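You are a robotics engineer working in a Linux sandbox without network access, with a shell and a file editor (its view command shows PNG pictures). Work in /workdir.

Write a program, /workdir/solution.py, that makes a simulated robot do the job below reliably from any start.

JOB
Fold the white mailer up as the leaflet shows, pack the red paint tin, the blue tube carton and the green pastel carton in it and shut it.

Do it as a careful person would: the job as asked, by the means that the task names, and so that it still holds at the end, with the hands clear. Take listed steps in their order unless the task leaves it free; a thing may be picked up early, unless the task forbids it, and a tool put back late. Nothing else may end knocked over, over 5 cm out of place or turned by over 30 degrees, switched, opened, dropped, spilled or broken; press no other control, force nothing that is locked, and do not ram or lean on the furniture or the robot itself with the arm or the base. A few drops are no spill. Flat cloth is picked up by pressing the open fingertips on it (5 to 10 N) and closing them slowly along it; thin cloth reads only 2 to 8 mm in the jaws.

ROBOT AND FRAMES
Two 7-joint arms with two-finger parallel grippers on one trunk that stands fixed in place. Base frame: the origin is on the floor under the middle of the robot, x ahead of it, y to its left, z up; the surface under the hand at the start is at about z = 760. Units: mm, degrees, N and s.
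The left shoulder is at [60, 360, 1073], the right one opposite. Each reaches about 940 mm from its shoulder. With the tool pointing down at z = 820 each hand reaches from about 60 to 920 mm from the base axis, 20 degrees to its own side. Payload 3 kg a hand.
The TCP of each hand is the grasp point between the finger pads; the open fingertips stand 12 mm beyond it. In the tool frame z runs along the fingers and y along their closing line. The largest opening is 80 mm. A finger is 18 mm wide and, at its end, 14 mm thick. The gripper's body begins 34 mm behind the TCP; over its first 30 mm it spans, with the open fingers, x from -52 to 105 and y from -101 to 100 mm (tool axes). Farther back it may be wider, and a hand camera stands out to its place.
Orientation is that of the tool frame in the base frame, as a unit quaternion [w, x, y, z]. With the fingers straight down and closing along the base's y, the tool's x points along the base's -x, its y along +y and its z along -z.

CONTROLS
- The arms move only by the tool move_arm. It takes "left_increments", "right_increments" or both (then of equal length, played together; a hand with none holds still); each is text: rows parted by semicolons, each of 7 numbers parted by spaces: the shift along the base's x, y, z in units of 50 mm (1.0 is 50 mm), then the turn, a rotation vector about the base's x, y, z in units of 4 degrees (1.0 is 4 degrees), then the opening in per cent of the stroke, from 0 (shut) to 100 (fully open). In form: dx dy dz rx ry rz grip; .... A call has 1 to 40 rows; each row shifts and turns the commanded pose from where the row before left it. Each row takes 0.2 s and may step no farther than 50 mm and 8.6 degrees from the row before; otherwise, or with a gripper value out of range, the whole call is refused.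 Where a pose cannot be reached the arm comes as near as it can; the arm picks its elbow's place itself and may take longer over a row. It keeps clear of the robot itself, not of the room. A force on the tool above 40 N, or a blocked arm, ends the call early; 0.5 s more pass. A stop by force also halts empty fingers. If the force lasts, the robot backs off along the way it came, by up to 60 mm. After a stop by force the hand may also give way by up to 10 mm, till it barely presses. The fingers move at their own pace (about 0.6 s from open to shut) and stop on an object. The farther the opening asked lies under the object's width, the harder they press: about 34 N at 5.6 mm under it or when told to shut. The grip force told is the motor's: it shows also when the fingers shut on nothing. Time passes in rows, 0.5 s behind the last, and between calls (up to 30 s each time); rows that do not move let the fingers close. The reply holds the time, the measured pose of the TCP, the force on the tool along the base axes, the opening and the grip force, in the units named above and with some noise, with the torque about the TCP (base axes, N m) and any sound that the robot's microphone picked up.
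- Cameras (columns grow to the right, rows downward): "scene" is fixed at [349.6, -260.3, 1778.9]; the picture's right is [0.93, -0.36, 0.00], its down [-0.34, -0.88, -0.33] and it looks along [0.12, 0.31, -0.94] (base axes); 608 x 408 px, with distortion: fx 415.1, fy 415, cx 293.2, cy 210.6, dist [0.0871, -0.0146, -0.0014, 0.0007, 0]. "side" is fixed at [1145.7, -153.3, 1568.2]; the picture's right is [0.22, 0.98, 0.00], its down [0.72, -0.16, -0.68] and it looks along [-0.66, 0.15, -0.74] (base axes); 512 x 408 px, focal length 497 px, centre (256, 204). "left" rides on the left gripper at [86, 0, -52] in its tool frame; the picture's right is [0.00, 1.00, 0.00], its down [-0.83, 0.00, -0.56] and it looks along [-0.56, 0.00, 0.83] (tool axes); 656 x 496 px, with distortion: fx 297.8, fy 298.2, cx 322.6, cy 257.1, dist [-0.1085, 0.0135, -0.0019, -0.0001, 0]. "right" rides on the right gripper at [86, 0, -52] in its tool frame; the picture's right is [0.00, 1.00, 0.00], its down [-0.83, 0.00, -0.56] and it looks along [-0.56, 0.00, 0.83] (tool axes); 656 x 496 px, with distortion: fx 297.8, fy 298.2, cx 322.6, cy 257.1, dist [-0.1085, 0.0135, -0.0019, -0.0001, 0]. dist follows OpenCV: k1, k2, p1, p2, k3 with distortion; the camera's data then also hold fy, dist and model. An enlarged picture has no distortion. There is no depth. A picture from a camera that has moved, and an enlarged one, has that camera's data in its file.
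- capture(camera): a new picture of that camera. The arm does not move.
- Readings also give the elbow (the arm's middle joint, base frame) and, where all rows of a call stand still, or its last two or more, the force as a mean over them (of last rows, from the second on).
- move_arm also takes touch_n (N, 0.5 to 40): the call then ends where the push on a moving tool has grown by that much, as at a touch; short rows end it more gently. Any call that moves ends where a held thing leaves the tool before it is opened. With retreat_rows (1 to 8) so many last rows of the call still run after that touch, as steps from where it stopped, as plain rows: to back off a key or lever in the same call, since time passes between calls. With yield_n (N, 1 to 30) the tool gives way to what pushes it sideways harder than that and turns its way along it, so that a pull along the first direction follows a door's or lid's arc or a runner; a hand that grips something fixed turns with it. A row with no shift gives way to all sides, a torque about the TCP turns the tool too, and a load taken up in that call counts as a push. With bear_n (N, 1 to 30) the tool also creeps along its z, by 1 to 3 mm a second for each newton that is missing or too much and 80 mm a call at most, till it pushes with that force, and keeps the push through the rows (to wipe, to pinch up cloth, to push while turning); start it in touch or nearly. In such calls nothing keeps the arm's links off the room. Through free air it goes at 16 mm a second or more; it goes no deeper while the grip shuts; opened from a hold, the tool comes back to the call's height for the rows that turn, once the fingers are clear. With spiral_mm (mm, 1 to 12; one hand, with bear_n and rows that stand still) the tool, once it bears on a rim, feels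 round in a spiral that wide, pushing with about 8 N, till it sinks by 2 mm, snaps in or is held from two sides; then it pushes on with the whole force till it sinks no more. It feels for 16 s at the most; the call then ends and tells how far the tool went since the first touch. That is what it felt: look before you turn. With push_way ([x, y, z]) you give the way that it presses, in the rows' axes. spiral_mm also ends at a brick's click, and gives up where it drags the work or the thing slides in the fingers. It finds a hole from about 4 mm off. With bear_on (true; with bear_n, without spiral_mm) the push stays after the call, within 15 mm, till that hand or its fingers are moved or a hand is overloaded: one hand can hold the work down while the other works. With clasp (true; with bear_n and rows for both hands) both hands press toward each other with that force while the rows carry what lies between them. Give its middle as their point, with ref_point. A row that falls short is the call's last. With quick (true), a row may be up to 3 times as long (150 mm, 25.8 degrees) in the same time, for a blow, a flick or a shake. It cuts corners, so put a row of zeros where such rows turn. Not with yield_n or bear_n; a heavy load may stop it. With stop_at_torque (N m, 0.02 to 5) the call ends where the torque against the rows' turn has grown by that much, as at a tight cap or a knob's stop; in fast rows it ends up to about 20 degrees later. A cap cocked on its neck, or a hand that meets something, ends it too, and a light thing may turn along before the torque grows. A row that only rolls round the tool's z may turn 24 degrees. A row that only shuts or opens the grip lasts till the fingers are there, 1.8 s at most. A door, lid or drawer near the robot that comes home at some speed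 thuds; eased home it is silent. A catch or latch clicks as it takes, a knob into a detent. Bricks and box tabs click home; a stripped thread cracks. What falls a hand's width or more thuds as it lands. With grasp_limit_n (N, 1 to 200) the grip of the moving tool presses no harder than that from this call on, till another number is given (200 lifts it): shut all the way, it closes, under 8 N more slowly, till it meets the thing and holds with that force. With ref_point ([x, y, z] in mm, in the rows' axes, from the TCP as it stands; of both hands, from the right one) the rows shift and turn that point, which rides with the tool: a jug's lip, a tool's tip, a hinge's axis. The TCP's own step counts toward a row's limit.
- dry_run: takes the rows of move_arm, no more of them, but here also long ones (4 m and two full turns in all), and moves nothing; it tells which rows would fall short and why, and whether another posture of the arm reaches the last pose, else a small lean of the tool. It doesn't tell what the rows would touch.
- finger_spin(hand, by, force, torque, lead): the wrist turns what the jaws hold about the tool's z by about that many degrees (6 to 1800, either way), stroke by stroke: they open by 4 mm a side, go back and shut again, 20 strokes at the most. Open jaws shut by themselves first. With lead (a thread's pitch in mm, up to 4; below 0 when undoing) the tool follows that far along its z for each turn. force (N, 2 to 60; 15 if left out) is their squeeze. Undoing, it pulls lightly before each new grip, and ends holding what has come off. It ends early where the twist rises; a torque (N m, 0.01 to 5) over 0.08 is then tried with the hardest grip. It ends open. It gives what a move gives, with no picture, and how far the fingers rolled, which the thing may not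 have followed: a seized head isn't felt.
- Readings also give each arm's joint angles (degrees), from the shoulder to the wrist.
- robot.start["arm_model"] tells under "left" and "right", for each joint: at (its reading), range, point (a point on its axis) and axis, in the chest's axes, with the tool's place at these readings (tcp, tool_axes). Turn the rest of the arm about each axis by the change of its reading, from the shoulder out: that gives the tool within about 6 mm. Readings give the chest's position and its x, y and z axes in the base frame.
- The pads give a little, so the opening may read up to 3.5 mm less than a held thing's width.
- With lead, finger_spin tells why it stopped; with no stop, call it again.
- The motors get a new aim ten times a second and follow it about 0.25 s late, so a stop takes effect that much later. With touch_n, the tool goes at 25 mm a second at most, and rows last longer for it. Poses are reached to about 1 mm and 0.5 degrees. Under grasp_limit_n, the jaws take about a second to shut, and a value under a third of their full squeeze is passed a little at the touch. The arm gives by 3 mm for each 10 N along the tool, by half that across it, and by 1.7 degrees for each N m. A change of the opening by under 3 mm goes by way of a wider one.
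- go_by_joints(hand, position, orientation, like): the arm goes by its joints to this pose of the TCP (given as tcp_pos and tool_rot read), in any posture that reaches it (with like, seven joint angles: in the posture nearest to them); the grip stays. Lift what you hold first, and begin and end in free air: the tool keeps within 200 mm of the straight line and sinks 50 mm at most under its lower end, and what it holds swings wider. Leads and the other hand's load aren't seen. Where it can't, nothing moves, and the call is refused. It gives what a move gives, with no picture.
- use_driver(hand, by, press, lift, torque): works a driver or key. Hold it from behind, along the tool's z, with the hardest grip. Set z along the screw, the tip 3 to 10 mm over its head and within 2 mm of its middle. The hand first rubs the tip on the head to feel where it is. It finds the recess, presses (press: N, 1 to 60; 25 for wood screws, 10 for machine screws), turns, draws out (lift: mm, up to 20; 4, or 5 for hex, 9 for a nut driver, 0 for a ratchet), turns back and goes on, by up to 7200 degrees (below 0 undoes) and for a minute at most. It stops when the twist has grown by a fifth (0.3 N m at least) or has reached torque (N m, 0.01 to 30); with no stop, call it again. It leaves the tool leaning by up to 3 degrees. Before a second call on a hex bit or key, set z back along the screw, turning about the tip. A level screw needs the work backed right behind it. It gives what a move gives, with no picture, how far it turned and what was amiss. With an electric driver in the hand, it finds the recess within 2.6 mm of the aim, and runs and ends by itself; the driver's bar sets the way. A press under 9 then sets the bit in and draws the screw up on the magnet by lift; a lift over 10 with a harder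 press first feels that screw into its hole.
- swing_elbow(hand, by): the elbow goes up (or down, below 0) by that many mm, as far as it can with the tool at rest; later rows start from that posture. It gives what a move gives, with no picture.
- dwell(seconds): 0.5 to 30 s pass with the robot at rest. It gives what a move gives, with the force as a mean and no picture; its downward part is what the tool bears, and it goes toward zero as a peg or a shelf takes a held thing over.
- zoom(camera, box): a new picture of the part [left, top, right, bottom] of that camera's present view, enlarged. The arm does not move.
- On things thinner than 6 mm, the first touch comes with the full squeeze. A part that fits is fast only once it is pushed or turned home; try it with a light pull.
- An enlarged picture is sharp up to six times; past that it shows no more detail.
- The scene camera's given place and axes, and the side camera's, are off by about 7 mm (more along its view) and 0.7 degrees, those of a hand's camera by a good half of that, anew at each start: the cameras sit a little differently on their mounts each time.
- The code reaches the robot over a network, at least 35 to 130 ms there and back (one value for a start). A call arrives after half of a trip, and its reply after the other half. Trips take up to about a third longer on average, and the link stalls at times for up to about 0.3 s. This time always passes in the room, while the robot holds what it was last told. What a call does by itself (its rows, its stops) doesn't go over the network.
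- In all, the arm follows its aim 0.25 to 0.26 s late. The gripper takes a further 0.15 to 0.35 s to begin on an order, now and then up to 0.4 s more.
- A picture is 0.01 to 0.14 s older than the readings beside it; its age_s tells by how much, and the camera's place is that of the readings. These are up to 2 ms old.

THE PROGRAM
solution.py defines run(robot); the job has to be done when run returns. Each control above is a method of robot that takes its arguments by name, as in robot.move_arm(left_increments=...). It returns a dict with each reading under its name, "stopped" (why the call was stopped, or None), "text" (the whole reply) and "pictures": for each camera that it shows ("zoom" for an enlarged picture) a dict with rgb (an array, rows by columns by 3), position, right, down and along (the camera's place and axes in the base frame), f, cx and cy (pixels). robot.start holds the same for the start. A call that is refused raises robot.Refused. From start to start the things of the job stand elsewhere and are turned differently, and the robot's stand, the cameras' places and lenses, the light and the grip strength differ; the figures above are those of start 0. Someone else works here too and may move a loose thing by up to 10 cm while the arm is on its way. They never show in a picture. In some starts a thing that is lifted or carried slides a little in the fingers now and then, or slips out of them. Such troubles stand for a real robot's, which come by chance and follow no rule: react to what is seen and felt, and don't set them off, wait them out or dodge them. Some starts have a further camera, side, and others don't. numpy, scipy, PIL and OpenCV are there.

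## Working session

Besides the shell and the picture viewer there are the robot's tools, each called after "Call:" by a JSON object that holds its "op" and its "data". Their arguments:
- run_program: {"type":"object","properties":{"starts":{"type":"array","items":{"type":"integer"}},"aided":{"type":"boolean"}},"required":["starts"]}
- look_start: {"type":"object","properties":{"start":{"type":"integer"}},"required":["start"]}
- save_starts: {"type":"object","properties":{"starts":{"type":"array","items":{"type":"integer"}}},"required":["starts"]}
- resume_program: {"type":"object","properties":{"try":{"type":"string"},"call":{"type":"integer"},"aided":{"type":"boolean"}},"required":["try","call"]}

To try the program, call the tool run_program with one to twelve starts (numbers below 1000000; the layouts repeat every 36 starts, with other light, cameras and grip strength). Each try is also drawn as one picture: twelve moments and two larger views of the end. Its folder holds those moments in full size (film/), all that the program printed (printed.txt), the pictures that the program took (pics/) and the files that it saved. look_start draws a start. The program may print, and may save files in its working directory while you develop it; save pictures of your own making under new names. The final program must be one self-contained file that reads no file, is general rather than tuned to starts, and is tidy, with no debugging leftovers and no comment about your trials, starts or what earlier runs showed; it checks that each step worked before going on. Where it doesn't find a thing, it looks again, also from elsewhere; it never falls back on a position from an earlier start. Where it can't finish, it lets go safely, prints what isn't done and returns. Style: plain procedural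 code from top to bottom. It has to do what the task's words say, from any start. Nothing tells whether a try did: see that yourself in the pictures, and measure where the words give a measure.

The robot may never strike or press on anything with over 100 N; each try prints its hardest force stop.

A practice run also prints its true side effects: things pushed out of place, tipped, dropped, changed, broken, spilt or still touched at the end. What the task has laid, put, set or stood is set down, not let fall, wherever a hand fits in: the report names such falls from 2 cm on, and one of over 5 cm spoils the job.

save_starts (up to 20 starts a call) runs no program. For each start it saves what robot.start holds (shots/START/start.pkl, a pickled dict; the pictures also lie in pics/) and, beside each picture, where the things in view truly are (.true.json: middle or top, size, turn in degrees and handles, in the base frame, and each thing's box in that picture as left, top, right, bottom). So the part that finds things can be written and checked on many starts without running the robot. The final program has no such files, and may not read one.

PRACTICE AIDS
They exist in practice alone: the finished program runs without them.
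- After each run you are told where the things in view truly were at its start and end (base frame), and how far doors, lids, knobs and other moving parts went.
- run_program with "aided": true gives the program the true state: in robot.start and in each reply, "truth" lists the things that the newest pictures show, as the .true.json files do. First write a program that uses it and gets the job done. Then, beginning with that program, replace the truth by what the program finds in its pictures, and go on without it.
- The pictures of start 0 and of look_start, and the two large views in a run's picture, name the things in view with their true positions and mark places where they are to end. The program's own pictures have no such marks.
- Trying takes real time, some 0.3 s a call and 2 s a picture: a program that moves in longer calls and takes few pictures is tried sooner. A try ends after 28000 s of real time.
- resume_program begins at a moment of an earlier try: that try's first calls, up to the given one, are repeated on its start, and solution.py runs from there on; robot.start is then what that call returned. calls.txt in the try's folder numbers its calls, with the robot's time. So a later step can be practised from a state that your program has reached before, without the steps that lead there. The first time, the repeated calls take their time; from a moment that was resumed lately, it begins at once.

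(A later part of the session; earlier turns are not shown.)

```bash
cd /workdir; cat p2.py p3.py
```

```text
# ---------------------------------------------------------------- handling the items

def above(item, tips, grip=None):
    return place(item) + (0, 0, 12 + tips), rz(item['yaw']) @ DOWN, grip


def finger_room(name, other):
    """How far the other item is from where the open fingers go down beside this one."""
    item, half = G.items[name], ITEMS[name][1] / 2
    fingers = V(*product((-9, 0, 9), (-half - 23, -half - 8, half + 8, half + 23), (0,))) @ rz(item['yaw']).T + place(item)
    local = (fingers - place(G.items[other])) @ rz(G.items[other]['yaw'])
    return (np.abs(local) - V(*ITEMS[other]) / 2)[:, :2].max(1).min()


def sight(s, name, tips, spin):
    """Go over the item and look at it from there. Tells whether it lies where the hand has gone."""
    item = G.items[name]
    item['yaw'] = wrap(item['yaw'] - s * spin, 180) + s * spin
    move(s, above(item, tips, 80), STAY)
    found = fit_item([take_view(s)], item, (130, 130))
    if found:
        found['yaw'] = wrap(found['yaw'] - item['yaw'], 180) + item['yaw']
        G.items[name] = found
    return found and np.linalg.norm(place(found) - place(item))


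def pick(s, name, tips, spin):
    """Grip the item across its middle and lift it a little."""
    for _ in range(6):
        off = sight(s, name, 150, spin)
        if off is None:
            look_for(name)
        elif off < 25:
            off = sight(s, name, 60, spin)
            if off is None or off > 6:
                move(s, shift(s, (0, 0, 90)))
                continue
            item, wide = G.items[name], ITEMS[name][1]
            move(s, above(item, 28, wide + 16))
            if not move(s, above(item, tips), step=5, touch_n=4):
                move(s, opening(0), STAY, STAY)
                if wide - 5 < width(s) < wide + 2:
                    return move(s, above(item, 30), step=15, carrying=True)
            move(s, opening(wide + 24), STAY, shift(s, (0, 0, 120)))
    raise Unfinished('the %s cannot be picked up' % name)


def check_held(s, name):
    if width(s) < ITEMS[name][1] - 6:
        raise Mishap('the %s slipped out' % name)


def out_of_the_way(item):
    length, wide, _ = ITEMS[item['name']]
    reach = (length * abs(sin(item['yaw'])) + wide * abs(cos(item['yaw']))) / 2
    gap = place(item) - place(G.box) - mailer_axes() @ V(0, 55, 0)
    return abs(item['y'] - LINE / 2) > 365 + LINE / 2 + reach and abs(gap[1]) > 240 + reach and np.linalg.norm(gap) > 250 + reach


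def park(name):
    """Set the item down toward the table's end, clear of the folding."""
    item = G.items[name]
    s = -1 if item['y'] > (place(G.box) + mailer_axes() @ V(0, 55, 0))[1] else 1
    spots = [dict(item, x=G.edge + x, y=-s * y, yaw=0) for x in range(75, 240, 30) for y in range(400, 620, 20)]
    spots = [spot for spot in spots if out_of_the_way(spot)
             and all(np.linalg.norm(place(spot) - place(G.items[other])) > 115 for other in ITEMS if other != name)]
    spot = min(spots, key=lambda spot: np.linalg.norm(place(spot) - place(item)) + abs(spot['y']))
    pick(s, name, 5, 20)
    move(s, above(spot, 30), step=25, carrying=True)
    check_held(s, name)
    move(s, above(spot, 5.5), step=5, touch_n=4, carrying=True)
    move(s, opening(width(s) + 16), STAY, STAY, above(spot, 130))
    G.items[name] = spot


def clear_room():
    """Move aside the items that lie where the mailer is folded, or too near each other to be gripped."""
    for _ in range(9):
        home(1, -1, elbows=ASLANT)
        room = {name: {other: finger_room(name, other) for other in ITEMS if other != name} for name in ITEMS}
        names = [name for name in ITEMS if not out_of_the_way(G.items[name]) or any(room[other].get(name, 99) < 3 for other in ITEMS)]
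        if not names:
            return
        name = max(names, key=lambda name: (min(3, *room[name].values()), abs(G.items[name]['y'])))
        try:
            park(name)
        except Mishap as trouble:
            print('Moving the %s aside: %s' % (name, trouble))
            back_off()
            look_for(name)
    raise Unfinished('there is no room to fold the mailer')


def in_box(s, name):
    """Whether the hand sees the item lying in the mailer."""
    expected = dict(G.items[name], x=G.box['x'], y=G.box['y'], level=G.level)
    move(s, pose(s, (0, -20, 170), 20, grip=80), STAY)
    found = fit_item([take_view(s)], expected, (60, 60))
    return found and (np.abs(mailer_axes().T @ (place(found) - place(G.box))) < (66, 42, 1)).all()


def pack(s, name):
    """Lay the item lengthwise on what is in the mailer. The hand leans to the front to pass the lid."""
    low = max(26.5, G.level + 13)
    def at(x, y, z): return pose(s, (x, y, z), 90, 12)
    pick(s, name, 7, 75)
    move(s, at(220, -60, 40), at(160, -60, 86), at(0, -60, 86), at(0, -4, 85), at(0, 7, low + 16), step=30, carrying=True)
    check_held(s, name)
    move(s, at(0, 8.5, low), step=4, touch_n=4, carrying=True)
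    move(s, opening(width(s) + 6), STAY, STAY, at(0, 4, low + 24), at(0, -8, 90), at(0, -40, 130), step=30)


# ---------------------------------------------------------------- bringing the blank into place

# Where a hand can press on the flat blank, from its middle.
MIDDLE = V(0, 55, 0)
SPOTS = [V(s * x, y, 0) - MIDDLE for s in HAND for x, y in ((185, -25), (185, 25), (108, -80), (50, -88), (100, 175), (40, 245))]
MAT = 290    # a cutting mat begins this far behind the table's edge, and card catches on it when pushed up against it


def slide(goal, turn):
    """Press on the flat blank with both hands, side by side, and carry its middle to the goal while turning it."""
    axes = mailer_axes()
    start = place(G.box) + axes @ MIDDLE
    def margin(pair):
        ends = [[middle + rz(angle) @ axes @ spot for spot in pair] for middle, angle in ((start, 0), (goal, turn))]
        return min(min(left[1] - right[1] - 240, 3 * (min(left[0], right[0]) - G.edge - 22)) for right, left in ends)
    while max(map(margin, permutations(SPOTS, 2))) < 0 and abs(turn) > 5:
        turn *= .9
    spots = dict(zip((1, -1), max(permutations(SPOTS, 2), key=margin)))
    def at(s, k, z):
        return start + (goal - start) * k + rz(turn * k) @ axes @ spots[s] + V(0, 0, 12 + z), rz(turn * (k - .5)) @ DOWN, 0
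    both({s: [at(s, 0, 110)] for s in HAND})
    both({s: [at(s, 0, 9)] for s in HAND})
    push = dict(bear_n=6, push_way=[0, 0, -1])
    both({s: [STAY] * 7 for s in HAND}, **push)
    n = 2 + int((np.linalg.norm(goal - start) + 3.3 * abs(turn)) / 4)
    for part in np.array_split(np.arange(1, n + 1), 1 + n // 39):
        both({s: [at(s, k / n, G.aim[s][0][2] - TABLE - 12) for k in part] for s in HAND}, **push)
    both({s: [shift(s, (0, 0, 110))] for s in HAND})
    x, y, _ = goal - rz(turn) @ axes @ MIDDLE
    G.box.update(x=x, y=y, yaw=G.box['yaw'] + turn)


def berth():
    """The x for the floor's middle. If the flap doesn't lie on the mat already, the blank has to keep short of it."""
    flap = max((place(G.box) + mailer_axes() @ V(x, 268, 0))[0] for x in (-60, 60))
    return G.edge + (82 if flap > G.edge + MAT + 15 and abs(wrap(G.box['yaw'] + 90)) < 70 else 3)


def slide_toward_edge():
    goal = V(berth() + MIDDLE[1], 0, TABLE)
    off_the_mat_first = berth() < G.edge + 40 and (place(G.box) + mailer_axes() @ MIDDLE)[0] > goal[0] + 30
    slide(goal, 0 if off_the_mat_first else np.clip(wrap(-90 - G.box['yaw']), -65, 65))


def at_edge():
    """Whether the blank lies square, with its front wall jutting out over the table's edge."""
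    return abs(wrap(G.box['yaw'] + 90)) < 4 and abs(G.box['x'] - berth()) < 8 and abs(G.box['y']) < 60


def check_pinch(s, what):
    if not 1.3 < width(s) < 5:
        raise Mishap('the fingers have missed the ' + what)


def carry(x, y, yaw):
    """Pinch the front wall and slide the mailer to this place."""
    def at(z, grip): return pose(-1, (40, -59, z), 90, tx=6, grip=grip)
    move(-1, at(100, 40), at(36, 40), at(36, 0), STAY)
    check_pinch(-1, 'front wall')
    if G.box['x'] < G.edge + 25:    # tip it over the table's edge, so that the flap passes over the mat's
        move(-1, *[shift(-1, (0, y, z)) for y, z in ((0, -6), (32, -3), (55, 0), (88, 0))], step=8)
        G.box['x'] += 88
    start = V(G.box['x'], G.box['y'], yaw + wrap(G.box['yaw'] - yaw))
    change, path = V(x, y, yaw) - start, []
    for k in np.linspace(0, 1, 3 + int((np.linalg.norm(change[:2]) + 4 * abs(change[2])) / 18)):
        G.box.update(zip(('x', 'y', 'yaw'), start + k * change))
        path.append(at(37, 0))
    move(-1, *path, at(36, 0), at(36, 30), STAY, at(100, 30))


def lies_at(x, y, yaw):
    return np.hypot(G.box['x'] - x, G.box['y'] - y) < 20 and abs(wrap(G.box['yaw'] - yaw)) < 6


# ---------------------------------------------------------------- folding
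# Card springs back by some two fifths, so each fold is taken well past square and held there for a while.

def front_wall():
    """Push against the jutting edge of the front wall, so that it rises with the finger, and fold it over."""
    def at(y, z, lean, up=0): return pose(-1, (58, y, z), 180, tx=lean, at=(0, 9, up), grip=0)
    def rim(a, off=0, up=0): return at(-54 - 59 * cos(a) - off, 1 + 58 * sin(a) + up, 12 + a / 14, 13.5)
    angle = G.box['front']
    both({1: [pose(1, (110, 32, 130), 110, grip=80), pose(1, (88, 32, 60), 180), pose(1, (88, 32, 8), 180)],
          -1: [pose(-1, (130, -100, 140), 110, grip=0), rim(angle, 9, 70), rim(angle, 9)]})
    press(1, 22)
    if angle < 25:
        push = dict(bear_n=7, push_way=list(way(-1, (0, 1, 0))))
        move(-1, *[STAY] * 7, **push)
        move(-1, *[shift(-1, (0, 58.5 * (cos(angle) - cos(a)), 58.5 * (sin(a) - sin(angle))))
                   for a in np.linspace(angle, 40, 12)[1:]], step=4, **push)
    if move(-1, *[rim(a) for a in (32, 40, 48, 56, 65, 74) if a > (angle if angle > 25 else 40)], at(-53, 43, 18), step=9, touch_n=14):
        raise Mishap('the front wall has caught on the finger')
    move(-1, at(-39, 36, 18), at(-27, 30, 18), at(-21, 25, 18), *[STAY] * 18, step=9)
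    move(-1, at(-33, 38, 18), at(-55, 47, 18), at(-80, 40, 18), at(-95, 45, 18), at(-95, 90, 10), step=20)
    move(1, shift(1, (0, 0, 90)))
    G.box['front'] = 78


def meet_edge(s, d):
    """Lower the fingers to the table and move them along d till they push against the card's edge."""
    move(s, shift(s, (0, 0, -16)), step=4, touch_n=2)
    push = dict(bear_n=4, push_way=list(way(s, d)))
    for k in range(5):
        before = reading(s, 'tcp_pos')
        move(s, *[shift(s, (0, 0, .3 * (k == 0)))] * 5, **push)
        if -force(s) @ way(s, d) > 2.2 and (reading(s, 'tcp_pos') - before) @ way(s, d) < 1.5:
            return push
    raise Mishap("the finger has missed the card's edge")


def back_wall():
    """Lift the far edge with one finger, get the other finger under it, and fold the back wall over by the lid."""
    def at(p, spin, lean, roll, finger, up=0): return pose(1, p, spin, -lean, roll, rz(spin) @ (29.5 * finger, -9, up), 30)
    def behind(a, r, lean, spin): return pose(1, (x, 54 + r * cos(a), 1.5 + r * sin(a)), spin, lean, min(18, a - 55), (14.5, -9, 0), 0)
    move(-1, pose(-1, (190, -8, 110), 90, ty=15, at=(9, 0, 0), grip=46), pose(-1, (177, -8, 8), 90, ty=15, at=(9, 0, 0)))
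    press(-1, 20)
    move(1, at((-42, 278, 90), 5, 0, 0, -1), at((-42, 278, 8), 5, 0, 0, -1))
    push = meet_edge(1, (0, -1, 0))
    p = finger_point(1, rz(5) @ (-29.5, -9, 0))
    move(1, at(p + (0, -1, 23), 5, 0, 20, -1), at(p + (0, -1.5, 25), 0, 18, 20, -1), at(p + (0, -1.5, 27), -2, 18, 20, -1), turn=3, **push)
    x, y, _ = finger_point(1, rz(-2) @ (29.5, -9, 18))
    rim = [at((x, 54 + (y - 54) * cos(a), 1.5 + (y - 54) * sin(a)), spin, lean, roll, 1, up) for a, spin, lean, roll, up in (
        (9, -2, 22, 14, 17), (13, -2, 25, 6, 16), (20, 0, 27, 0, 15), (28, 2, 28, 0, 15), (36, 2, 28, 0, 15), (45, 2, 25, 0, 15),
        (52, 2, 20, 0, 15))]
    move(1, *rim, step=10, turn=4)
    arc = [behind(*point) for point in (
        (57, 204, -18, 0), (62, 202, -15, 0), (70, 201, -8, 0), (80, 200, 0, 0), (90, 200, 0, 5), (100, 198, -3, 10),
        (110, 195, -8, 15), (120, 190, -14, 20), (130, 182, -20, 20), (139, 160, -25, 20), (141, 110, -28, 20), (142, 52, -28, 20))]
    move(1, *arc, step=18)
    move(1, behind(152, 52, -28, 20), *[STAY] * 39, step=10)
    move(1, *arc[:1:-1], pose(1, (x, 160, 200), ty=15), pose(1, (120, 160, 240)), pose(1, (240, 120, 220)), step=30)
    home(1)
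    move(-1, shift(-1, (10, 0, 100)))
    G.box.update(back=87, lid=5)


def hold_front(s, x, lean, y):
    """Pinch the front wall, set it upright and hold the mailer down by it."""
    def at(z, grip, out=0, y=y): return pose(s, (x + out * sin(lean), y, z), 90, tx=-54 - y, ty=lean, grip=grip)
    move(s, at(140, 30, 105, -70), at(85, 30, 50), at(38, 30), at(38, 0), STAY, at(38, 0, y=-54.5))
    check_pinch(s, 'front wall')
    press(s, 12)
    G.box['front'] = 89


def let_go(s):
    p, R, _ = G.aim[s]
    move(s, opening(30), STAY, (p - 35 * R[:, 2], None, None), (p - 70 * R[:, 2] + way(s, (0, -60, 0)), None, None),
         pose(s, (200, -110, 150), 90, grip=30))


def back_ear(s):
    """Reach behind the ear from under the wing, and sweep it in."""
    def at(a, r, spin, lean, out, grip, off=1.5):
        p = V(85, 57 + max(0, a - 110) * .2, 34) + r * V(cos(a), -sin(a), 0) + off * V(sin(a), cos(a), 0)
        return pose(s, p, spin, lean * cos(spin), lean * sin(spin) + out, rz(spin) @ V(grip / 2, 9, 0), grip)
    p, R, _ = at(0, 34, 90, 25, 0, 80, 30)
    move(s, *[(p + way(s, d), R, 80) for d in ((70, 0, 70), (30, 0, 5), (0, 0, 0))])
    arc = [at(0, 34, 90, 25, 0, 80), at(20, 34, 75, 25, 0, 80), at(40, 33, 55, 25, 0, 66), at(60, 32, 35, 22, 0, 52),
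           at(80, 31, 12, 16, 9, 40), at(100, 30, 0, 14, 16, 36), at(120, 30, 0, 14, 17, 36), at(140, 31, 0, 15, 17, 36),
           at(162, 32, 0, 16, 17, 36)]
    move(s, *arc, *[STAY] * 20, step=8, turn=7)
    move(s, *arc[-2:4:-1], at(75, 33, 0, 14, 14, 50), step=14)
    move(s, shift(s, (10, -12, 60)), step=25)
    G.box.update({('back ear', s): 90, 'back': 66})


def front_ear(s):
    def at(a, r=38, off=1.5):
        p = V(85, -57, 24) + r * V(cos(a), sin(a), 0) + off * V(sin(a), -cos(a), 0)
        return pose(s, p, ty=12, at=(-14.5, 9 if a <= 90 else -9, 0), grip=0)
    p, R, _ = at(0, 32, 16)
    move(s, (p + V(0, 0, 70), R, 0), (p, R, 0))
    arc = [at(0, 32), at(20, 36), at(40), at(60, 42), at(85, 44), at(100, 28), at(120, 34), at(140), at(154)]
    move(s, *arc, *[STAY] * 20, step=8)
    move(s, *arc[-2:4:-1], at(70, 30), step=14)
    move(s, shift(s, (22, -10, 80)), step=25)
    G.box['front ear', s] = 90


def ears(s):
    hold_front(-s, 57, 28, -59)
    back_ear(s)
    front_ear(s)
    home(s)
    let_go(-s)


def stand_back_wall(s):
    """Push the sagging back wall upright again, so that its ears lie low enough for the side wall to roll over them."""
    def at(a, x=35): return pose(s, (x, 54 + 203 * cos(a), 1.5 + 203 * sin(a)), ty=15, at=(0, -9, 0), grip=0)
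    move(s, at(72, 200), at(53, 200), at(53), step=30)
    move(s, at(62), at(72), at(83), at(96), *[STAY] * 10, at(83), at(72), at(72, 200), step=20)
    G.box.update(back=87, lid=7)


def astride(s, grip, z, x=90.5):
    """The jaws astride a side wall, with the outer one at x."""
    return pose(s, (x - grip / 2, -8, z), grip=grip)


def raise_side(s):
    """Lift the side's edge as for the back wall, stand the outer wall up, and roll the inner wall over it."""
    def at(p, spin, lean, roll, finger, up=0): return pose(s, p, 90 + spin, roll, lean, rz(spin) @ (-9, 29.5 * finger, up), 30)
    def rim(a, lean, roll, up): return at((88 + (x - 88) * cos(a), y, 1.5 + (x - 88) * sin(a)), -2, lean, roll, -1, up)
    def up(a, r, roll, lean): return pose(s, (89.7 + r * cos(a), y, 1.5 + r * sin(a)), 90, roll, lean, (-9, -14.5, 0), 0)
    def over(a, spin, grip, y=-10, roll=0):
        p = V(88.2 - 46 * sin(a), y, 60.6 + 46 * cos(a)) + 1.5 * V(cos(a), 0, sin(a))
        return pose(s, p, spin, roll, 10, (-(grip / 2 + 14.5) * cos(spin) - 9 * sin(spin), 0, 0), grip)
    move(s, at((220, 29, 80), 5, 0, 0, 1), at((220, 29, 8), 5, 0, 0, 1))
    push = meet_edge(s, (-1, 0, 0))
    p = finger_point(s, rz(5) @ (-9, 29.5, 0), 90)
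    move(s, at(p + (-1, 0, 20), 5, 0, 18, 1), at(p + (-2, 0, 23), 0, 16, 18, 1), at(p + (-2.5, 0, 25), -2, 16, 18, 1), turn=3, **push)
    x, y, _ = finger_point(s, rz(-2) @ (-9, -29.5, 17), 90)
    move(s, rim(13, 22, 14, 17), rim(16, 27, 9, 16), rim(21, 34, 4, 16), rim(29, 40, 0, 17), rim(40, 40, 0, 18), step=8, turn=4)
    move(s, up(48, 106, 5, 36), up(58, 106, 10, 27), up(68, 107, 18, 19), up(80, 107, 18, 14),
         over(0, 90, 0, y + 14, 18), over(25, 90, 0, y + 14, 18), over(35, 45, 0, -14, 10), over(40, 0, 0), step=10)
    move(s, over(45, 0, 48), over(65, 0, 48), astride(s, 48, 70), astride(s, 48, 50), astride(s, 48, 38), step=8)


def lock_side(s):
    """Squeeze the side wall together, then push it down with a light grip till its two tabs click into their slots."""
    G.clicks = 0
    move(s, astride(s, 36, 30), STAY, step=6)
    for push in (18, 22, 26):
        move(s, astride(s, 24, 27), STAY, astride(s, 16, 27), STAY, astride(s, 0, 27, 85.2), STAY, STAY, step=6, grasp_limit_n=200)
        if not 7 < width(s) < 12:
            break
        move(s, *[STAY] * 14, bear_n=push, push_way=[0, 0, -1], grasp_limit_n=10)
        if G.clicks:
            move(s, opening(14), STAY)
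            move(s, *[STAY] * 8, bear_n=16, push_way=[0, 0, -1])
            break
    move(s, opening(30), STAY, shift(s, (0, 0, 70)), shift(s, (60, -50, 100)), grasp_limit_n=200)
    return G.clicks > 0


def side_wall(s):
    hold_front(-s, 50, 28, -55)
    if not G.locked[-s]:
        stand_back_wall(s)
    if G.box['outer', s] < 25:
        raise_side(s)
    else:
        move(s, astride(s, 76, 110, 190), *[astride(s, *point) for point in (
            (76, 105, 140), (76, 44, 138), (72, 50, 107), (66, 54), (48, 54), (48, 38))], step=12)
    G.locked[s] = lock_side(s)
    G.box.update({('outer', s): 90, ('top', s): 88, ('inner', s): 92})
    home(s)
    let_go(-s)


def wing(s):
    """Take the lid's wing between the open jaws and fold it onto the lid."""
    def at(x, y, z, grip=38): return pose(s, (x, y + grip / 2, z), 90, ty=68, at=(-9, 0, 0), grip=grip)
    hold_front(-s, 10, 13, -54.5)
    arc = [at(110, 82, 105), at(110, 68, 105), at(109, 54, 105), at(103, 41, 106), at(92, 31, 108), at(78, 25, 111),
           at(62, 23, 114), at(47, 24, 116, 34), at(44, 32, 116, 24), at(44, 40, 116, 16)]
    move(s, pose(s, (220, 100, 150), 90, ty=35, grip=38), at(150, 85, 115), arc[0])
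    move(s, *arc[1:], *[STAY] * 45, step=7)
    move(s, *arc[-2:4:-1], at(110, 25, 115), at(160, 25, 130), pose(s, (220, 25, 160), 90, ty=30), step=20)
    G.box['wing', s] = 93
    home(s)
    let_go(-s)


def tuck_flap():
    """Pinch the flap and fold it, while bending the lid far back, so that it stays clear of the packing."""
    def at(back, fold, grip=0, r=30):
        p = V(25, 54, 60.5) + 104.5 * V(0, sin(back), cos(back)) + r * V(0, sin(back - fold), cos(back - fold))
        return pose(1, p + V(max(0, r - 30) * .4, 0, 0), 90, fold - back, 20, grip=grip)
    hold_front(-1, 10, 13, -54.5)
    move(1, pose(1, (170, 50, 270), 90, ty=20, grip=40), at(-2, 0, 40, 75), at(-2, 0, 40), at(-2, 0), STAY)
    check_pinch(1, 'tuck flap')
    arc = [at(10, 12), at(22, 28), at(35, 45), at(48, 62), at(62, 77), at(76, 90), at(90, 100), at(104, 108)]
    move(1, *arc, *[STAY] * 15, at(90, 96), at(74, 80), at(57, 62), step=12, turn=5)
    move(1, at(57, 62, 30), STAY, at(57, 62, 30, 90), pose(1, (170, 60, 220), 90, ty=20))
    G.box.update(back=90, lid=-55, flap=58)
    home(1)
    let_go(-1)


def shut():
    """Push the lid over, steer its flap in behind the front wall between the open jaws, and press it home."""
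    def on_lid(a, r, off, x): return V(x, 58, 60.5) + r * V(0, -sin(a), cos(a)) + off * V(0, cos(a), sin(a))
    def behind(a, r, off, pitch=0, x=60): return beside(1, on_lid(a, r, off, x), pitch, grip=0)
    def at(a, r, pitch=0): return beside(1, on_lid(a, r, 1.5, 57), pitch, (9, 24, 0), 48)
    def fold(a, flap, depth):
        """One jaw on the lid at angle a, the other that deep down the flap, which it holds at that angle."""
        slant = np.degrees(np.arcsin(depth * sin(flap) / 46.5))
        return at(a, 104.5 + depth * cos(flap) - 46.5 * cos(slant), a - 90 + slant)
    lie_down(-1)
    move(-1, *[beside(-1, (x, -8, z), at=(9, 0, 0), grip=50) for x, z in ((130, 90), (85.5, 70))])
    press(-1, 18)
    lie_down(1)
    move(1, behind(-60, 88, 40, x=130), behind(-60, 88, 40))
    move(1, behind(-50, 86, 22), behind(-30, 84, 21), behind(0, 84, 17), behind(20, 84, 18), behind(34, 84, 18, -20),
         behind(46, 72, 10.5, -44, 55), step=12)
    move(1, opening(48), STAY, at(46, 88, -40), fold(46, 45, 41), step=8)
    for stage in ((46, 60, 42), (46, 74, 40), (46, 86, 37), (46, 100, 35), (48, 110, 34), (56, 110, 32), (64, 106, 28), (72, 100, 21)):
        if move(1, fold(*stage), STAY, step=6, turn=4, touch_n=15):
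            raise Mishap('the lid is stuck')
    move(1, at(73, 60), at(77, 82), at(88, 86), step=6, turn=4)
    move(1, *[STAY] * 20, bear_n=10, push_way=[0, 0, -1])
    for s in HAND:
        move(s, shift(s, (0, 0, 12)), shift(s, (10, 0, 40)), beside(s, (210, 20, 170)), step=15)
    G.box.update(lid=90, flap=90)


# ---------------------------------------------------------------- the job

def achieve(what, step, done, unsure=(), tries=3):
    """Do the step and look at what came of it, until it is done."""
    for _ in range(tries):
        if done():
            return
        try:
            step()
            home(1, -1)
        except Mishap as trouble:
            print('Trying to %s: %s' % (what, trouble))
            back_off()
        look(*unsure)
    if not done():
        raise Unfinished('could not ' + what)


def bring_to(x, y, yaw):
    achieve('slide the mailer into place', lambda: carry(x, y, yaw), lambda: lies_at(x, y, yaw))


def fold_up():
    home(1, -1, elbows=OUT)
    achieve('bring the blank to the edge', slide_toward_edge, at_edge, tries=10)
    achieve('fold the front wall', front_wall, lambda: G.box['front'] > 60, ['front'])
    bring_to(G.edge + 88, -30, -100 - (G.edge - 320) / 4)    # turned so that the far edge is within reach
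    achieve('fold the back wall', back_wall, lambda: G.box['back'] > 55, ['back'])
    G.line = LINE
    bring_to(min(590, G.edge + 220), LINE, -90)
    for s in (1, -1):
        pair = [('front ear', s), ('back ear', s)]
        achieve('fold the ears in', lambda: ears(s), lambda: min(G.box[ear] for ear in pair) > 65, ['back', *pair])
    for s in (-1, 1):
        achieve('roll the side wall in', lambda: side_wall(s), lambda: G.locked[s] and G.box['outer', s] > 75, [('outer', s)])
    home(1, -1, elbows=UP)
    for s in (-1, 1):
        achieve("fold the lid's wing", lambda: wing(s), lambda: G.box['wing', s] > 70, [('wing', s)])
    achieve('fold the tuck flap', tuck_flap, lambda: G.box['lid'] < -35 and G.box['flap'] > 30, ['lid', 'flap'])


def pack_all():
    G.level = 3
    home(1, -1, elbows=ASLANT)
    for name, (_, _, high) in ITEMS.items():
        for _ in range(8):
            s = -1 if G.items[name]['y'] > G.box['y'] else 1
            try:
                pack(s, name)
            except Mishap as trouble:
                print('Packing the %s: %s' % (name, trouble))
                back_off()
            if in_box(s, name):
                break
            look_for(name)
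        else:
            raise Unfinished('could not pack the ' + name)
        G.level += high
        home(1, -1)
        look()


def run(robot):
    G.robot, G.reply, G.aim, G.clicks, G.line, G.elbows = robot, robot.start, {}, 0, 0, UP
    G.white, G.locked = {s: V(.06, .02) for s in HAND}, {s: False for s in HAND}
    for s in HAND:
        take_aim_from_readings(s, min(80, width(s)))
    stages = [('find the things', survey), ('make room', clear_room), ('fold the mailer up', fold_up), ('pack it', pack_all),
              ('shut it', lambda: achieve('shut the lid', shut, lambda: G.box['lid'] > 82, ['lid']))]
    for k, (_, stage) in enumerate(stages):
        try:
            stage()
        except (Unfinished, Mishap, robot.Refused) as trouble:
            back_off()
            return print('Stopped: %s. Not done: %s.' % (trouble, ', '.join(name for name, _ in stages[k:])))
    print('The mailer is folded, packed and shut.')
```

```bash
cd /workdir; cat lq mk.sh s1.py dev.py; echo; cat dv.py; echo; cat vt.py; ls runs | tail -15
```

```text
#!/bin/bash
# lq RUN : troubles only
for d in /workdir/runs/$1*; do echo -n "${d##*_}: "; python3 - $d/log.txt <<'F'
import sys,re
o=[]
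for l in open(sys.argv[1]):
    l=l.strip()
    if l[0]=='L':
        m=re.search(r'q(\S+) e\((\S+) (\S+) (\S+)\)',l); w=l.split()
        x=[a for a in w if re.match(r'(fw|bw|[lr]lw|lid|tf|[lr]wt)=',a) and '?' not in a]
        if not m or float(m[1])<.6 or max(abs(float(m[i])) for i in(2,3))>3 or abs(float(m[4]))>1.5: o.append(' '.join(w[:1]+w[2:6]))
        o+=x
    elif l[0]=='I': o.append(l)
    elif l[0]=='#':
        if 'changed by as much' in l or 'shut STOP' in l and 'left the tool' in l: continue
        if 'STOP' in l or 'reach' in l: o.append(' '.join(l.split()[:2])+('!' if 'STOP' in l else ' reach'))
print(' '.join(o))
F
done
#!/bin/bash
cat p0.py p1.py p2.py p3.py dev.py "$@" > solution.py
D.override=False
# ---- dev wrapper: records calls, logs vision against the truth, may override
import sys,pickle,time
np.set_printoptions(precision=1, suppress=True, linewidth=160)
D=SimpleNamespace(n=0,dump=[],true={},when={},looks=[],caps=0,extra=False,override=True,rep=False,verbose=False,stop=None,last={})
NAMES={'front wall':'front','back wall':'back','lid':'lid','tuck flap':'flap'}
for _w,_s in (('left',-1),('right',1)):
    for _a,_b in (('front ear','front ear'),('back ear','back ear'),('lid wing','wing'),('outer wall','outer'),('wall top','top'),('inner wall','inner')): NAMES[_w+' '+_a]=(_b,_s)
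SHORT={v:(''.join(w[0] for w in k.split()) if ' ' in k else k) for k,v in NAMES.items()}
def log(*a):
    if D.rep: print(*a)
    else:
        with open('log.txt','a') as f: print(*a,file=f)
def fm(v,d=0): return '('+' '.join('%.*f'%(d,x) for x in v)+')'
def note(r):
    for t in r.get('truth',[]): D.true[t['name']]=t; D.when[t['name']]=D.n
def true_box(since=0):
    b={}; m=D.true.get('white mailer')
    if m and D.when['white mailer']>=since: b=dict(x=m['centre'][0],y=m['centre'][1],yaw=m['yaw'])
    for k,v in NAMES.items():
        if D.when.get('white mailer '+k,-1)>=since: b[v]=D.true['white mailer '+k]['now']
    return b
def true_item(name,level=0):
    t=D.true.get(name); return t and dict(name=name,x=t['centre'][0],y=t['centre'][1],yaw=t['yaw'],level=level)
def caller():
    f=sys._getframe(2); o=[]
    while f and len(o)<2:
        if f.f_code.co_name not in('both','move','call','<lambda>','take_view','view_from','take_posture','achieve','look','<listcomp>'): o.append(f.f_code.co_name)
        f=f.f_back
    return o[0]
def save(): 
    if not D.rep: pickle.dump(D.dump,open('dump.pkl','wb')); pickle.dump(D.looks,open('looks.pkl','wb'))
class Proxy:
    def __init__(s,robot): s.r=robot; s.start=robot.start; s.Refused=robot.Refused; D.rep=type(robot).__module__=='rep'; note(robot.start)
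    def __getattr__(s,name):
        def call(**kw):
            r=getattr(s.r,name)(**kw); D.n+=1; note(r); D.caps+=name=='capture'; tag=caller()
            hands=[h for h in HAND if HAND[h]+'_increments' in kw or kw.get('hand')==HAND[h]]; has=getattr(G,'box',None)
            D.dump.append(dict({k:v for k,v in r.items() if k!='pictures'},n=D.n,tag=tag,c=place(G.box) if has else V(0,0,760),R=mailer_axes() if has else np.eye(3),cmd=dict(G.aim),hands=hands,kw={k:v for k,v in kw.items() if 'incr' not in k}))
            e=[l[-150:] for l in r['text'].split('\n') if 'reach' in l.lower()]
            if r['stopped'] and ('touch_n' not in kw or tag!='meet_edge'): e.append('STOP '+r['stopped'][:90])
            if D.rep: e+=['%s:%.0f'%kv for kv in s.r.touch.items() if kv[1]>.3 and (not ('pad' in kv[0] and (kv[1]<12 or '>fw' in kv[0])) or ':' in kv[0].split('>')[1])]; s.r.touch={}
            if D.verbose and has:
                A=true_box(D.n); ch={SHORT[k]:a for k,a in A.items() if k in SHORT and abs(a-D.last.get(SHORT[k],0))>1.9}; D.last.update(ch)
                for h in hands:
                    R=Rot.from_quat(np.roll(r[HAND[h]+'_tool_rot'],-1)).as_matrix()
                    e.insert(0,'%s%s F%s w%.1f'%(HAND[h][0],fm(mailer_axes().T@(r[HAND[h]+'_tcp_pos']+12*R[:,2]-place(G.box))*(h,1,1),1),fm(mailer_axes().T@r[HAND[h]+'_wrist_force']*(h,1,1),1),r[HAND[h]+'_gripper_width']))
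                e.insert(0,' '.join('%s=%.0f'%kv for kv in ch.items())+' |')
            if e: log('#%d %s'%(D.n,tag),*e,r.get('heard',''))
            return r
        return call
_fit_mailer,_fit_item,_look,_run=fit_mailer,fit_item,look,run
def record(kind,views,state,args,res,tb):
    D.looks.append(dict(kind=kind,n=D.n,caps=[v.cap for v in views],gaps=[v.gap for v in views],state=dict(state),args=args,res=res and dict(res),truth=tb,mount=dict(G.mount),edge=G.edge,white=dict(G.white)))
_take_view=take_view
def take_view(s):
    if D.rep: return None
    v=_take_view(s); v.cap=D.caps-1; v.gap=width(s); v.n=D.n; return v
def fit_mailer(views,state,reach,turn,unsure=()):
    if D.rep: b={**state,**{k:v for k,v in true_box().items() if k in('x','y','yaw','front','back','lid','flap',*unsure)}}; b['x']+=D.err[0]; b['y']+=D.err[1]; b['yaw']+=D.err[2]; log('STATE',' '.join('%s=%.0f'%(SHORT[k],a) for k,a in true_box().items() if k in SHORT and abs(a)>1)); return b
    t=time.time(); res=_fit_mailer(views,state,reach,turn,unsure); tb=true_box(views[0].n-1); t=time.time()-t; more=[]
    if D.extra and len(views)==2:
        middle=place(G.box)+mailer_axes()@V(0,0 if G.box['back'] else 55,0)
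        for ahead,spin in D.extra: more+=view_from(min(middle[0]+ahead,640),middle[1],150,spin)
        tb=true_box(views[0].n-1)
    record('mailer',views+more,state,(reach,turn,unsure),res,tb)
    o='L%d t%.0f q%.2f'%(D.n,G.reply['t'],G.quality)
    if res and 'x' in tb: e=V(res['x']-tb['x'],res['y']-tb['y'],wrap(res['yaw']-tb['yaw'])); o+=' e'+fm(e,1)
    elif res: o+=fm([res['x'],res['y'],res['yaw']])
    keys=[k for k in SHORT if (k in unsure or k in tb and abs(tb[k]-(res or state)[k])>7) or not tb and k in('back','lid','flap') and state['back']]
    log(o,' '.join('%s=%s/%s'%(SHORT[k],'%.0f'%(res or state)[k],'%.0f'%tb[k] if k in tb else '?') for k in keys))
    if D.override and 'x' in tb:
        if not res or np.abs(e).max()>3.5: log('OVERRIDE pose'); res={**state,**tb}
        for k in unsure:
            if abs(res[k]-tb.get(k,state[k]))>12: log('OVERRIDE',k); res[k]=tb.get(k,state[k])
    save(); return res
def fit_item(views,state,reach):
    if D.rep: return true_item(state['name'],state['level'])
    res=_fit_item(views,state,reach); t=true_item(state['name'],state['level']); fresh=t and D.when[state['name']]>=views[0].n-1
    record('item',views,state,(reach,),res,t if fresh else None)
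    e=V(res['x']-t['x'],res['y']-t['y'],wrap(res['yaw']-t['yaw'],180)) if res and fresh else None
    if not res or e is not None and np.abs(e).max()>2.9 or G.quality<.65: log('I%d %s q%.2f'%(D.n,state['name'][:3],G.quality),'none' if e is None else fm(e,1))
    if D.override and fresh and (not res or np.abs(e).max()>6): log('OVERRIDE item'); return t
    return res
def run(robot):
    global print
    if not D.__dict__.get('err'): D.err=(0,0,0)
    if type(robot).__module__!='rep':
        import builtins
        def print(*a,**k): builtins.print(*a,**k); k or log('SAY',*[str(x)[:160] for x in a])
    try: (D.__dict__.get('main') or _run)(Proxy(robot))
    finally: save()

# dv.py run_start a b keys [p]   : angles (and poses with p) from dump
import sys,glob,pickle,numpy as np
from scipy.spatial.transform import Rotation as Rot
D=pickle.load(open(sorted(glob.glob('runs/%s/**/dump.pkl'%sys.argv[1],recursive=True))[-1],'rb'))
a,b=int(sys.argv[2]),int(sys.argv[3]); keys=sys.argv[4].split(','); P=len(sys.argv)>5
def sh(k): k=k.replace('white mailer ',''); return ''.join(w[0] for w in k.split()) if ' ' in k else k
f=lambda v:'('+' '.join('%.0f'%x for x in v).replace('-0','0')+')'
for d in D:
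    if not a<=d['n']<=b: continue
    T={sh(t['name']):t for t in d.get('truth',[])}; o='%d%s:'%(d['n'],d['tag'])
    for k in keys:
        t=T.get(k)
        o+=' -' if t is None else ' %.0f'%t['now'] if 'now' in t else ' '+f(d['R'].T@(t['centre']-d['c']))+'%.0f/%.0f'%((t['yaw']-np.degrees(np.arctan2(d['R'][1,0],d['R'][0,0]))+180)%360-180,t.get('tilt',0))
    if P:
        for s in d['hands']:
            h='right' if s==1 else 'left'; q=d[h+'_tool_rot']; R=Rot.from_quat([*q[1:],q[0]]).as_matrix()
            o+=' %s%s F%s w%.1f'%(h[0],f(d['R'].T@(d[h+'_tcp_pos']+12*R[:,2]-d['c'])*(s,1,1)),f(d['R'].T@d[h+'_wrist_force']*(s,1,1)),d[h+'_gripper_width'])
        if d['stopped']: o+=' STOP'+('' if 'touch_n' in d['kw'] else d['stopped'][9:75])
    print(o,end='\n' if P else ' | ')

import glob,json,pickle,time,sys
for f in ['p0.py','p1.py','p2.py','p3.py']: exec(compile(open('/workdir/'+f).read(),f,'exec'))
np.set_printoptions(precision=1, suppress=True, linewidth=160)
G.white={s:V(.06,.02) for s in HAND}
def fm(v,d=0): return '('+' '.join('%.*f'%(d,x) for x in v)+')'
def loadpic(f):
    d=json.load(open(f[:-4]+'.json')); d['rgb']=cv2.imread(f)[:,:,::-1].copy(); return d
def files_of(run): return [f for f in sorted(glob.glob('runs/%s/pics/*.png'%run)) if int(f.split('/')[-1].split('_')[0]) and f[:-4].split('_')[-1] in('left','right')]
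def view_of(f,gap=80):
    v=as_view(1 if 'right' in f[-10:] else -1,loadpic(f),gap); v.f=f; return v
def views_of(run): return [view_of(f) for f in files_of(run)]
def looks_of(run): return pickle.load(open(sorted(glob.glob('runs/%s/**/looks.pkl'%run,recursive=True))[-1],'rb'))
def recall(run,L):
    fs=files_of(run); G.mount,G.edge,G.white=L['mount'],L['edge'],dict(L['white']); return [view_of(fs[c],g) for c,g in zip(L['caps'],L['gaps'])]
def start_truth(k):
    T={}
    for f in glob.glob('shots/%d/**/*.true.json'%(k%36),recursive=True):
        d=json.load(open(f)); d=d if isinstance(d,list) else d.get('things',d.get('truth'))
        for t in d: T[t['name']]=t
    return T
def rgb(a): return np.clip((np.exp(a)-6)*1.3,0,255).astype(np.uint8)[...,::-1].copy()
def overlay(v,state,im=None,col=(0,0,255)):
    im=rgb(v.colours) if im is None else im
    for face in faces_in_room(state)[::1 if state['name'] in ITEMS else 2]: cv2.polylines(im,[(16*through(camera(v),face)).astype(np.int32)],True,col,1,cv2.LINE_AA,4)
    return im
def crop(v,im,state,m=30):
    p=through(camera(v),np.vstack(faces_in_room(state))); a=np.maximum(p.min(0)-m,0).astype(int); b=(p.max(0)+m).astype(int); return im[a[1]:b[1],a[0]:b[0]]
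def sheet(ims,cols,scale=1):
    ims=[cv2.resize(i if i.ndim==3 else cv2.cvtColor(i,cv2.COLOR_GRAY2BGR),None,fx=scale,fy=scale,interpolation=cv2.INTER_AREA if scale<1 else cv2.INTER_CUBIC) for i in ims]
    h,w=max(i.shape[0] for i in ims),max(i.shape[1] for i in ims)
    ims=[np.pad(i,((0,h-i.shape[0]),(0,w-i.shape[1]),(0,0))) for i in ims]; ims+=[ims[0]*0]*(-len(ims)%cols)
    cv2.imwrite('v/o.png',np.vstack([np.hstack(ims[i:i+cols]) for i in range(0,len(ims),cols)]))
NAMES={'front wall':'front','back wall':'back','lid':'lid','tuck flap':'flap'}
for _w,_s in (('left',-1),('right',1)):
    for _a,_b in (('front ear','front ear'),('back ear','back ear'),('lid wing','wing'),('outer wall','outer'),('wall top','top'),('inner wall','inner')): NAMES[_w+' '+_a]=(_b,_s)
SHORT={v:(''.join(w[0] for w in k.split()) if ' ' in k else k) for k,v in NAMES.items()}
_D={}
def dump_of(run):
    if run not in _D: _D[run]=pickle.load(open(sorted(glob.glob('runs/%s/**/dump.pkl'%run,recursive=True))[-1],'rb'))
    return _D[run]
def full_truth(run,n):
    st=dict.fromkeys(FOLDS,0); st['name']='mailer'; D=dump_of(run); m=n
    while m<len(D) and (not D[m]['hands'] or D[m]['tag'] in('fit_mailer','home','look','fold_up','bring_to','pack_all','run')): m+=1
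    for d in D[:m]:
        for t in d.get('truth',[]):
            if t['name']=='white mailer': st.update(x=t['centre'][0],y=t['centre'][1],yaw=t['yaw'])
            k=NAMES.get(t['name'][13:])
            if k: st[k]=t['now']
    return st
035_start16
035_start22
035_start28
035_start3
035_start6
036_start12
036_start13
036_start16
036_start22
036_start26
036_start28
036_start3
036_start31
036_start35
036_start8
```

```bash
cd /workdir; ./lq 036 | cut -c1-220 | head -120
```

```text
start12: I16 gre q0.94 (3.0 1.5 -0.8) fw=82/79 bw=84/85 llw=88/89 lid=6/-1 rlw=94/94 L404 q0.75 e(4.5 0.2 0.3) lid=-56/-56 tf=62/59 I411 red q0.62 (2.0 0.0 -0.8) L434 q0.72 e(3.5 0.4 -0.5) L462 q0.72 e(3.5 0.5 -0.5) lid=
start13: fw=81/79 bw=84/85 L391 q0.45 lfe=107/90 lbe=100/90 llw=93/93 llw=93/93 L391 q0.45 lfe=107/90 lbe=100/90 llw=93/93 llw=93/93 L397 q0.45 lfe=107/90 lbe=100/90 llw=93/93 llw=93/93 L397 q0.45 lfe=107/90 lbe=100/90 l
start16: fw=80/79 bw=84/86 bw=66/68 bw=66/66 L313 q0.53 e(-1.3 -0.7 -1.5) llw=93/94 L335 q0.52 e(0.3 0.3 -0.1) rlw=91/94 L356 q0.76 e(3.3 0.3 -0.4) lid=-55/-55 tf=57/59
start22: #41 park! fw=80/79 bw=84/84 lwt=88/46 #278 lock_side! lwt=88/17 #302 lock_side! lwt=88/27
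start26: fw=78/78 bw=84/85
start28: I24 red q0.75 (-1.5 3.0 2.0) fw=81/79 bw=80/83 lwt=88/45 #304 lock_side! lwt=88/21 #333 lock_side! lwt=88/1
start3: I16 red q0.88 (3.0 0.0 0.0) fw=80/78 bw=1/0 bw=84/85 llw=94/93 rlw=93/94 lid=-56/-54 tf=60/59 I419 red q0.91 (-1.5 -4.0 0.6) I447 blu q1.00 (-3.0 -1.5 0.0) lid=126/91
start31: fw=80/79 bw=84/85 lid=13/6 lid=13/5 llw=95/91 L392 q0.75 e(3.2 0.8 0.5) rlw=90/91 L413 q0.84 e(4.2 0.3 -0.3) lid=-55/-51 tf=58/58 L442 q0.77 e(4.2 0.3 -0.3) L470 q0.79 e(4.2 -0.1 0.0) I486 gre q0.98 (3.2 0.4 1.1
start35: I48 red q0.69 (-4.0 5.5 -1.4) I51 red q0.73 (-3.0 -2.0 -0.1) I53 red q0.75 (-3.5 -1.5 0.5) fw=80/78 bw=88/87 llw=93/95 rlw=96/94 lid=-54/-54 tf=56/58 I387 red q0.95 (-0.7 1.1 3.6) lid=124/91
start8: I17 blu q0.98 (1.5 -3.5 -0.2) #90 front_wall! fw=72/73 bw=84/84 L183 q0.79 e(4.3 -0.5 0.8) #266 hold_front!
```

```bash
cd /workdir; cat runs/036_start22/log.txt | cut -c1-170 | tail -22; python3 dv.py 036_start22 225 285 bw,fw,lbe,lfe,low,lwt,liw
```

```text
L16 t18 q0.93 e(0.5 -1.5 -0.5) 
#41 park STOP stopped in row 6 (right hand): the held thing left the tool; the commanded pose is now the 
SAY Moving the blue tube carton aside: what the hand held slipped out
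#81 park STOP stopped in row 5 (right hand): the force on the tool changed by as much as was asked; the  
L102 t162 q0.94 e(1.0 -1.6 0.2) 
L122 t203 q0.92 e(0.7 -1.3 0.1) fw=80/79
L136 t228 q0.88 e(-0.4 -2.0 0.1) 
L162 t293 q0.79 e(0.4 -3.0 -0.5) bw=84/84
L177 t320 q0.76 e(-0.4 -1.5 0.0) 
L207 t382 q0.78 e(-1.4 -1.0 -0.2) bw=60/? rfe=98/90 rbe=95/90
L236 t444 q0.76 e(-2.9 -1.2 -0.5) bw=60/? lfe=104/92 lbe=100/91 rfe=98/90
L267 t517 q0.69 e(-0.0 -2.6 -0.4) lfe=104/89 lbe=100/88 low=50/51 lwt=88/46 liw=92/49 rfe=98/90
#278 lock_side STOP stopped in row 7 (left hand): the held thing left the tool; the commanded pose is now the  
L292 t572 q0.65 e(-1.4 -1.5 -0.1) lfe=104/84 lbe=100/79 low=55/28 lwt=88/17 liw=92/54 rfe=98/73
#302 lock_side STOP stopped in row 3 (left hand): the force on the tool passed its limit at 41 N (the readings 
SAY Trying to roll the side wall in: stopped in row 3 (left hand): the force on the tool passed its limit at 41 N (the readings are from after the stop); the comman
L320 t633 q0.65 e(0.5 -1.1 -0.5) lfe=104/83 lbe=100/86 low=8/16 lwt=88/27 liw=92/68 rfe=98/73
SAY Stopped: could not roll the side wall in. Not done: fold the mailer up, pack it, shut it.
225let_go: - - - 92 0 -1 0 | 226home: - - 91 92 0 -1 0 | 227home: - - 91 92 0 -1 0 | 228fold_up: - - 91 92 0 -1 - | 229fold_up: - - 91 92 0 -1 - | 230fold_up: - - 91 92 0 -1 - | 231fold_up: - 79 91 92 - -1 - | 232fold_up: - 79 91 92 - -1 - | 233fold_up: - 79 91 92 - -1 - | 234fold_up: - - 91 92 - -1 - | 235fold_up: - - 91 92 - -1 - | 236fold_up: - - 91 92 - -1 - | 237home: - - 91 92 0 -1 0 | 238home: - - 91 92 0 -1 0 | 239hold_front: 67 89 91 92 - - - | 240press: 67 90 91 92 - - - | 241press: 67 89 91 92 - - - | 242stand_back_wall: 67 89 - 92 - - - | 243stand_back_wall: 85 89 - 92 - - - | 244raise_side: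 85 89 - 92 0 -1 0 | 245meet_edge: 85 89 - 92 0 -1 0 | 246meet_edge: 85 89 - 92 0 -0 0 | 247meet_edge: 85 89 - 92 0 -0 0 | 248raise_side: 84 89 91 92 5 7 6 | 249raise_side: - 89 91 92 30 12 10 | 250raise_side: - 89 91 93 90 26 14 | 251raise_side: 83 89 90 92 90 79 41 | 252lock_side: 83 89 90 92 90 85 54 | 253lock_side: 84 89 89 90 90 76 94 | 254lock_side: 84 89 - 89 51 46 49 | 255home: 84 89 - 89 - - 49 | 256let_go: - - - 89 51 46 49 | 257home: - - 88 89 51 46 49 | 258home: - - 88 89 51 46 49 | 259fold_up: - - 88 89 51 46 49 | 260fold_up: - - 88 89 51 46 49 | 261fold_up: - - 88 89 51 46 49 | 262fold_up: - - 88 89 51 46 49 | 263fold_up: - - 88 89 51 46 49 | 264fold_up: - - 88 89 51 46 49 | 265fold_up: - - 88 89 51 46 49 | 266fold_up: - - 88 89 51 46 49 | 267fold_up: - - 88 89 51 46 49 | 268home: - - 88 89 51 46 49 | 269home: - - 88 89 51 46 49 | 270hold_front: 81 89 - 89 - - 49 | 271press: 81 89 - 89 - - 49 | 272press: 81 89 - 89 - - 49 | 273stand_back_wall: 81 90 - 89 - - - | 274stand_back_wall: 85 90 - 89 - - - | 275side_wall: 84 89 90 91 87 4 104 | 276lock_side: 84 89 90 91 82 1 121 | 277lock_side: 85 89 88 91 81 5 119 | 278lock_side: - 89 79 84 24 19 60 | 279lock_side: - 89 79 84 25 19 59 | 280home: 78 89 - 84 - 16 54 | 281let_go: - - - 84 28 17 54 | 282home: - - 79 84 28 17 54 | 283home: - - 79 84 28 17 54 | 284fold_up: - - 79 84 28 17 54 | 285fold_up: - - 79 84 28 17 54 | 
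```

```bash
cd /workdir; cat runs/036_start28/log.txt | cut -c1-170 | tail -16; python3 dv.py 036_start28 272 308 bw,fw,lbe,lfe,low,lwt,liw
```

```text
L113 t191 q0.93 e(1.1 -0.0 -0.4) 
L129 t216 q0.93 e(1.0 -0.0 0.4) 
L150 t257 q0.93 e(0.5 -0.0 0.2) fw=81/79
L164 t283 q0.94 e(1.9 -0.4 -0.2) 
L190 t348 q0.84 e(-1.3 0.8 -0.2) bw=80/83
L205 t376 q0.76 e(-0.3 0.5 0.4) 
L235 t436 q0.77 e(0.8 -0.9 -0.1) bw=66/? rfe=104/94 rbe=95/91
L264 t496 q0.76 e(1.1 0.1 0.5) bw=64/? lfe=86/86 lbe=96/90 rfe=104/94
L295 t568 q0.73 e(-0.0 0.8 0.7) lbe=96/88 low=52/51 lwt=88/45 liw=92/57 rfe=104/94
#304 lock_side STOP stopped in row 3 (left hand): the force on the tool passed its limit at 44 N (the readings 
SAY Trying to roll the side wall in: stopped in row 3 (left hand): the force on the tool passed its limit at 44 N (the readings are from after the stop); the comman
L322 t624 q0.73 e(0.9 -0.0 0.3) low=50/51 lwt=88/21 liw=92/61 rfe=104/94
#333 lock_side STOP stopped in row 7 (right hand): the force on the tool passed its limit at 41 N (the reading 
SAY Trying to roll the side wall in: stopped in row 7 (right hand): the force on the tool passed its limit at 41 N (the readings are from after the stop); the comma
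L351 t684 q0.61 e(1.2 -0.0 -0.1) low=39/43 lwt=88/1 liw=92/67 rfe=104/75
SAY Stopped: could not roll the side wall in. Not done: fold the mailer up, pack it, shut it.
272raise_side: 84 89 - 86 0 -0 0 | 273meet_edge: 84 89 - 86 0 -0 0 | 274meet_edge: 84 90 - 86 0 -0 0 | 275meet_edge: 84 89 - 86 0 -0 0 | 276raise_side: 84 90 - 86 4 7 7 | 277raise_side: - 90 90 86 26 17 12 | 278raise_side: - 90 90 90 90 27 14 | 279raise_side: 82 89 90 90 90 78 44 | 280lock_side: 83 90 90 90 90 82 58 | 281lock_side: 84 89 90 90 90 70 104 | 282lock_side: 83 89 - 86 51 45 57 | 283home: 83 90 - 86 - - 57 | 284let_go: - - - 86 51 45 57 | 285home: - - - 86 51 45 57 | 286home: - - - 86 51 45 57 | 287fold_up: - - 88 86 51 45 57 | 288fold_up: - - 88 86 51 45 57 | 289fold_up: - - 88 86 51 45 57 | 290fold_up: - - 88 86 51 45 57 | 291fold_up: - - 88 86 51 45 57 | 292fold_up: - - 88 86 51 45 57 | 293fold_up: - - 88 86 51 45 57 | 294fold_up: - - 88 86 51 45 57 | 295fold_up: - - 88 86 51 45 57 | 296home: - - - 86 51 45 57 | 297home: - - - 86 51 45 57 | 298hold_front: 81 89 - 86 - - 57 | 299press: 81 89 - 86 - - 57 | 300press: 81 90 - 86 - - 57 | 301stand_back_wall: 81 90 - 86 - - - | 302stand_back_wall: 84 90 - 86 - - - | 303side_wall: 83 89 90 89 89 1 108 | 304lock_side: 83 89 90 89 84 7 109 | 305back_off: 83 89 90 88 77 19 61 | 306back_off: - 89 90 86 51 21 61 | 307back_off: 82 89 - 86 - - - | 308home: 82 89 90 86 - - - | 
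```

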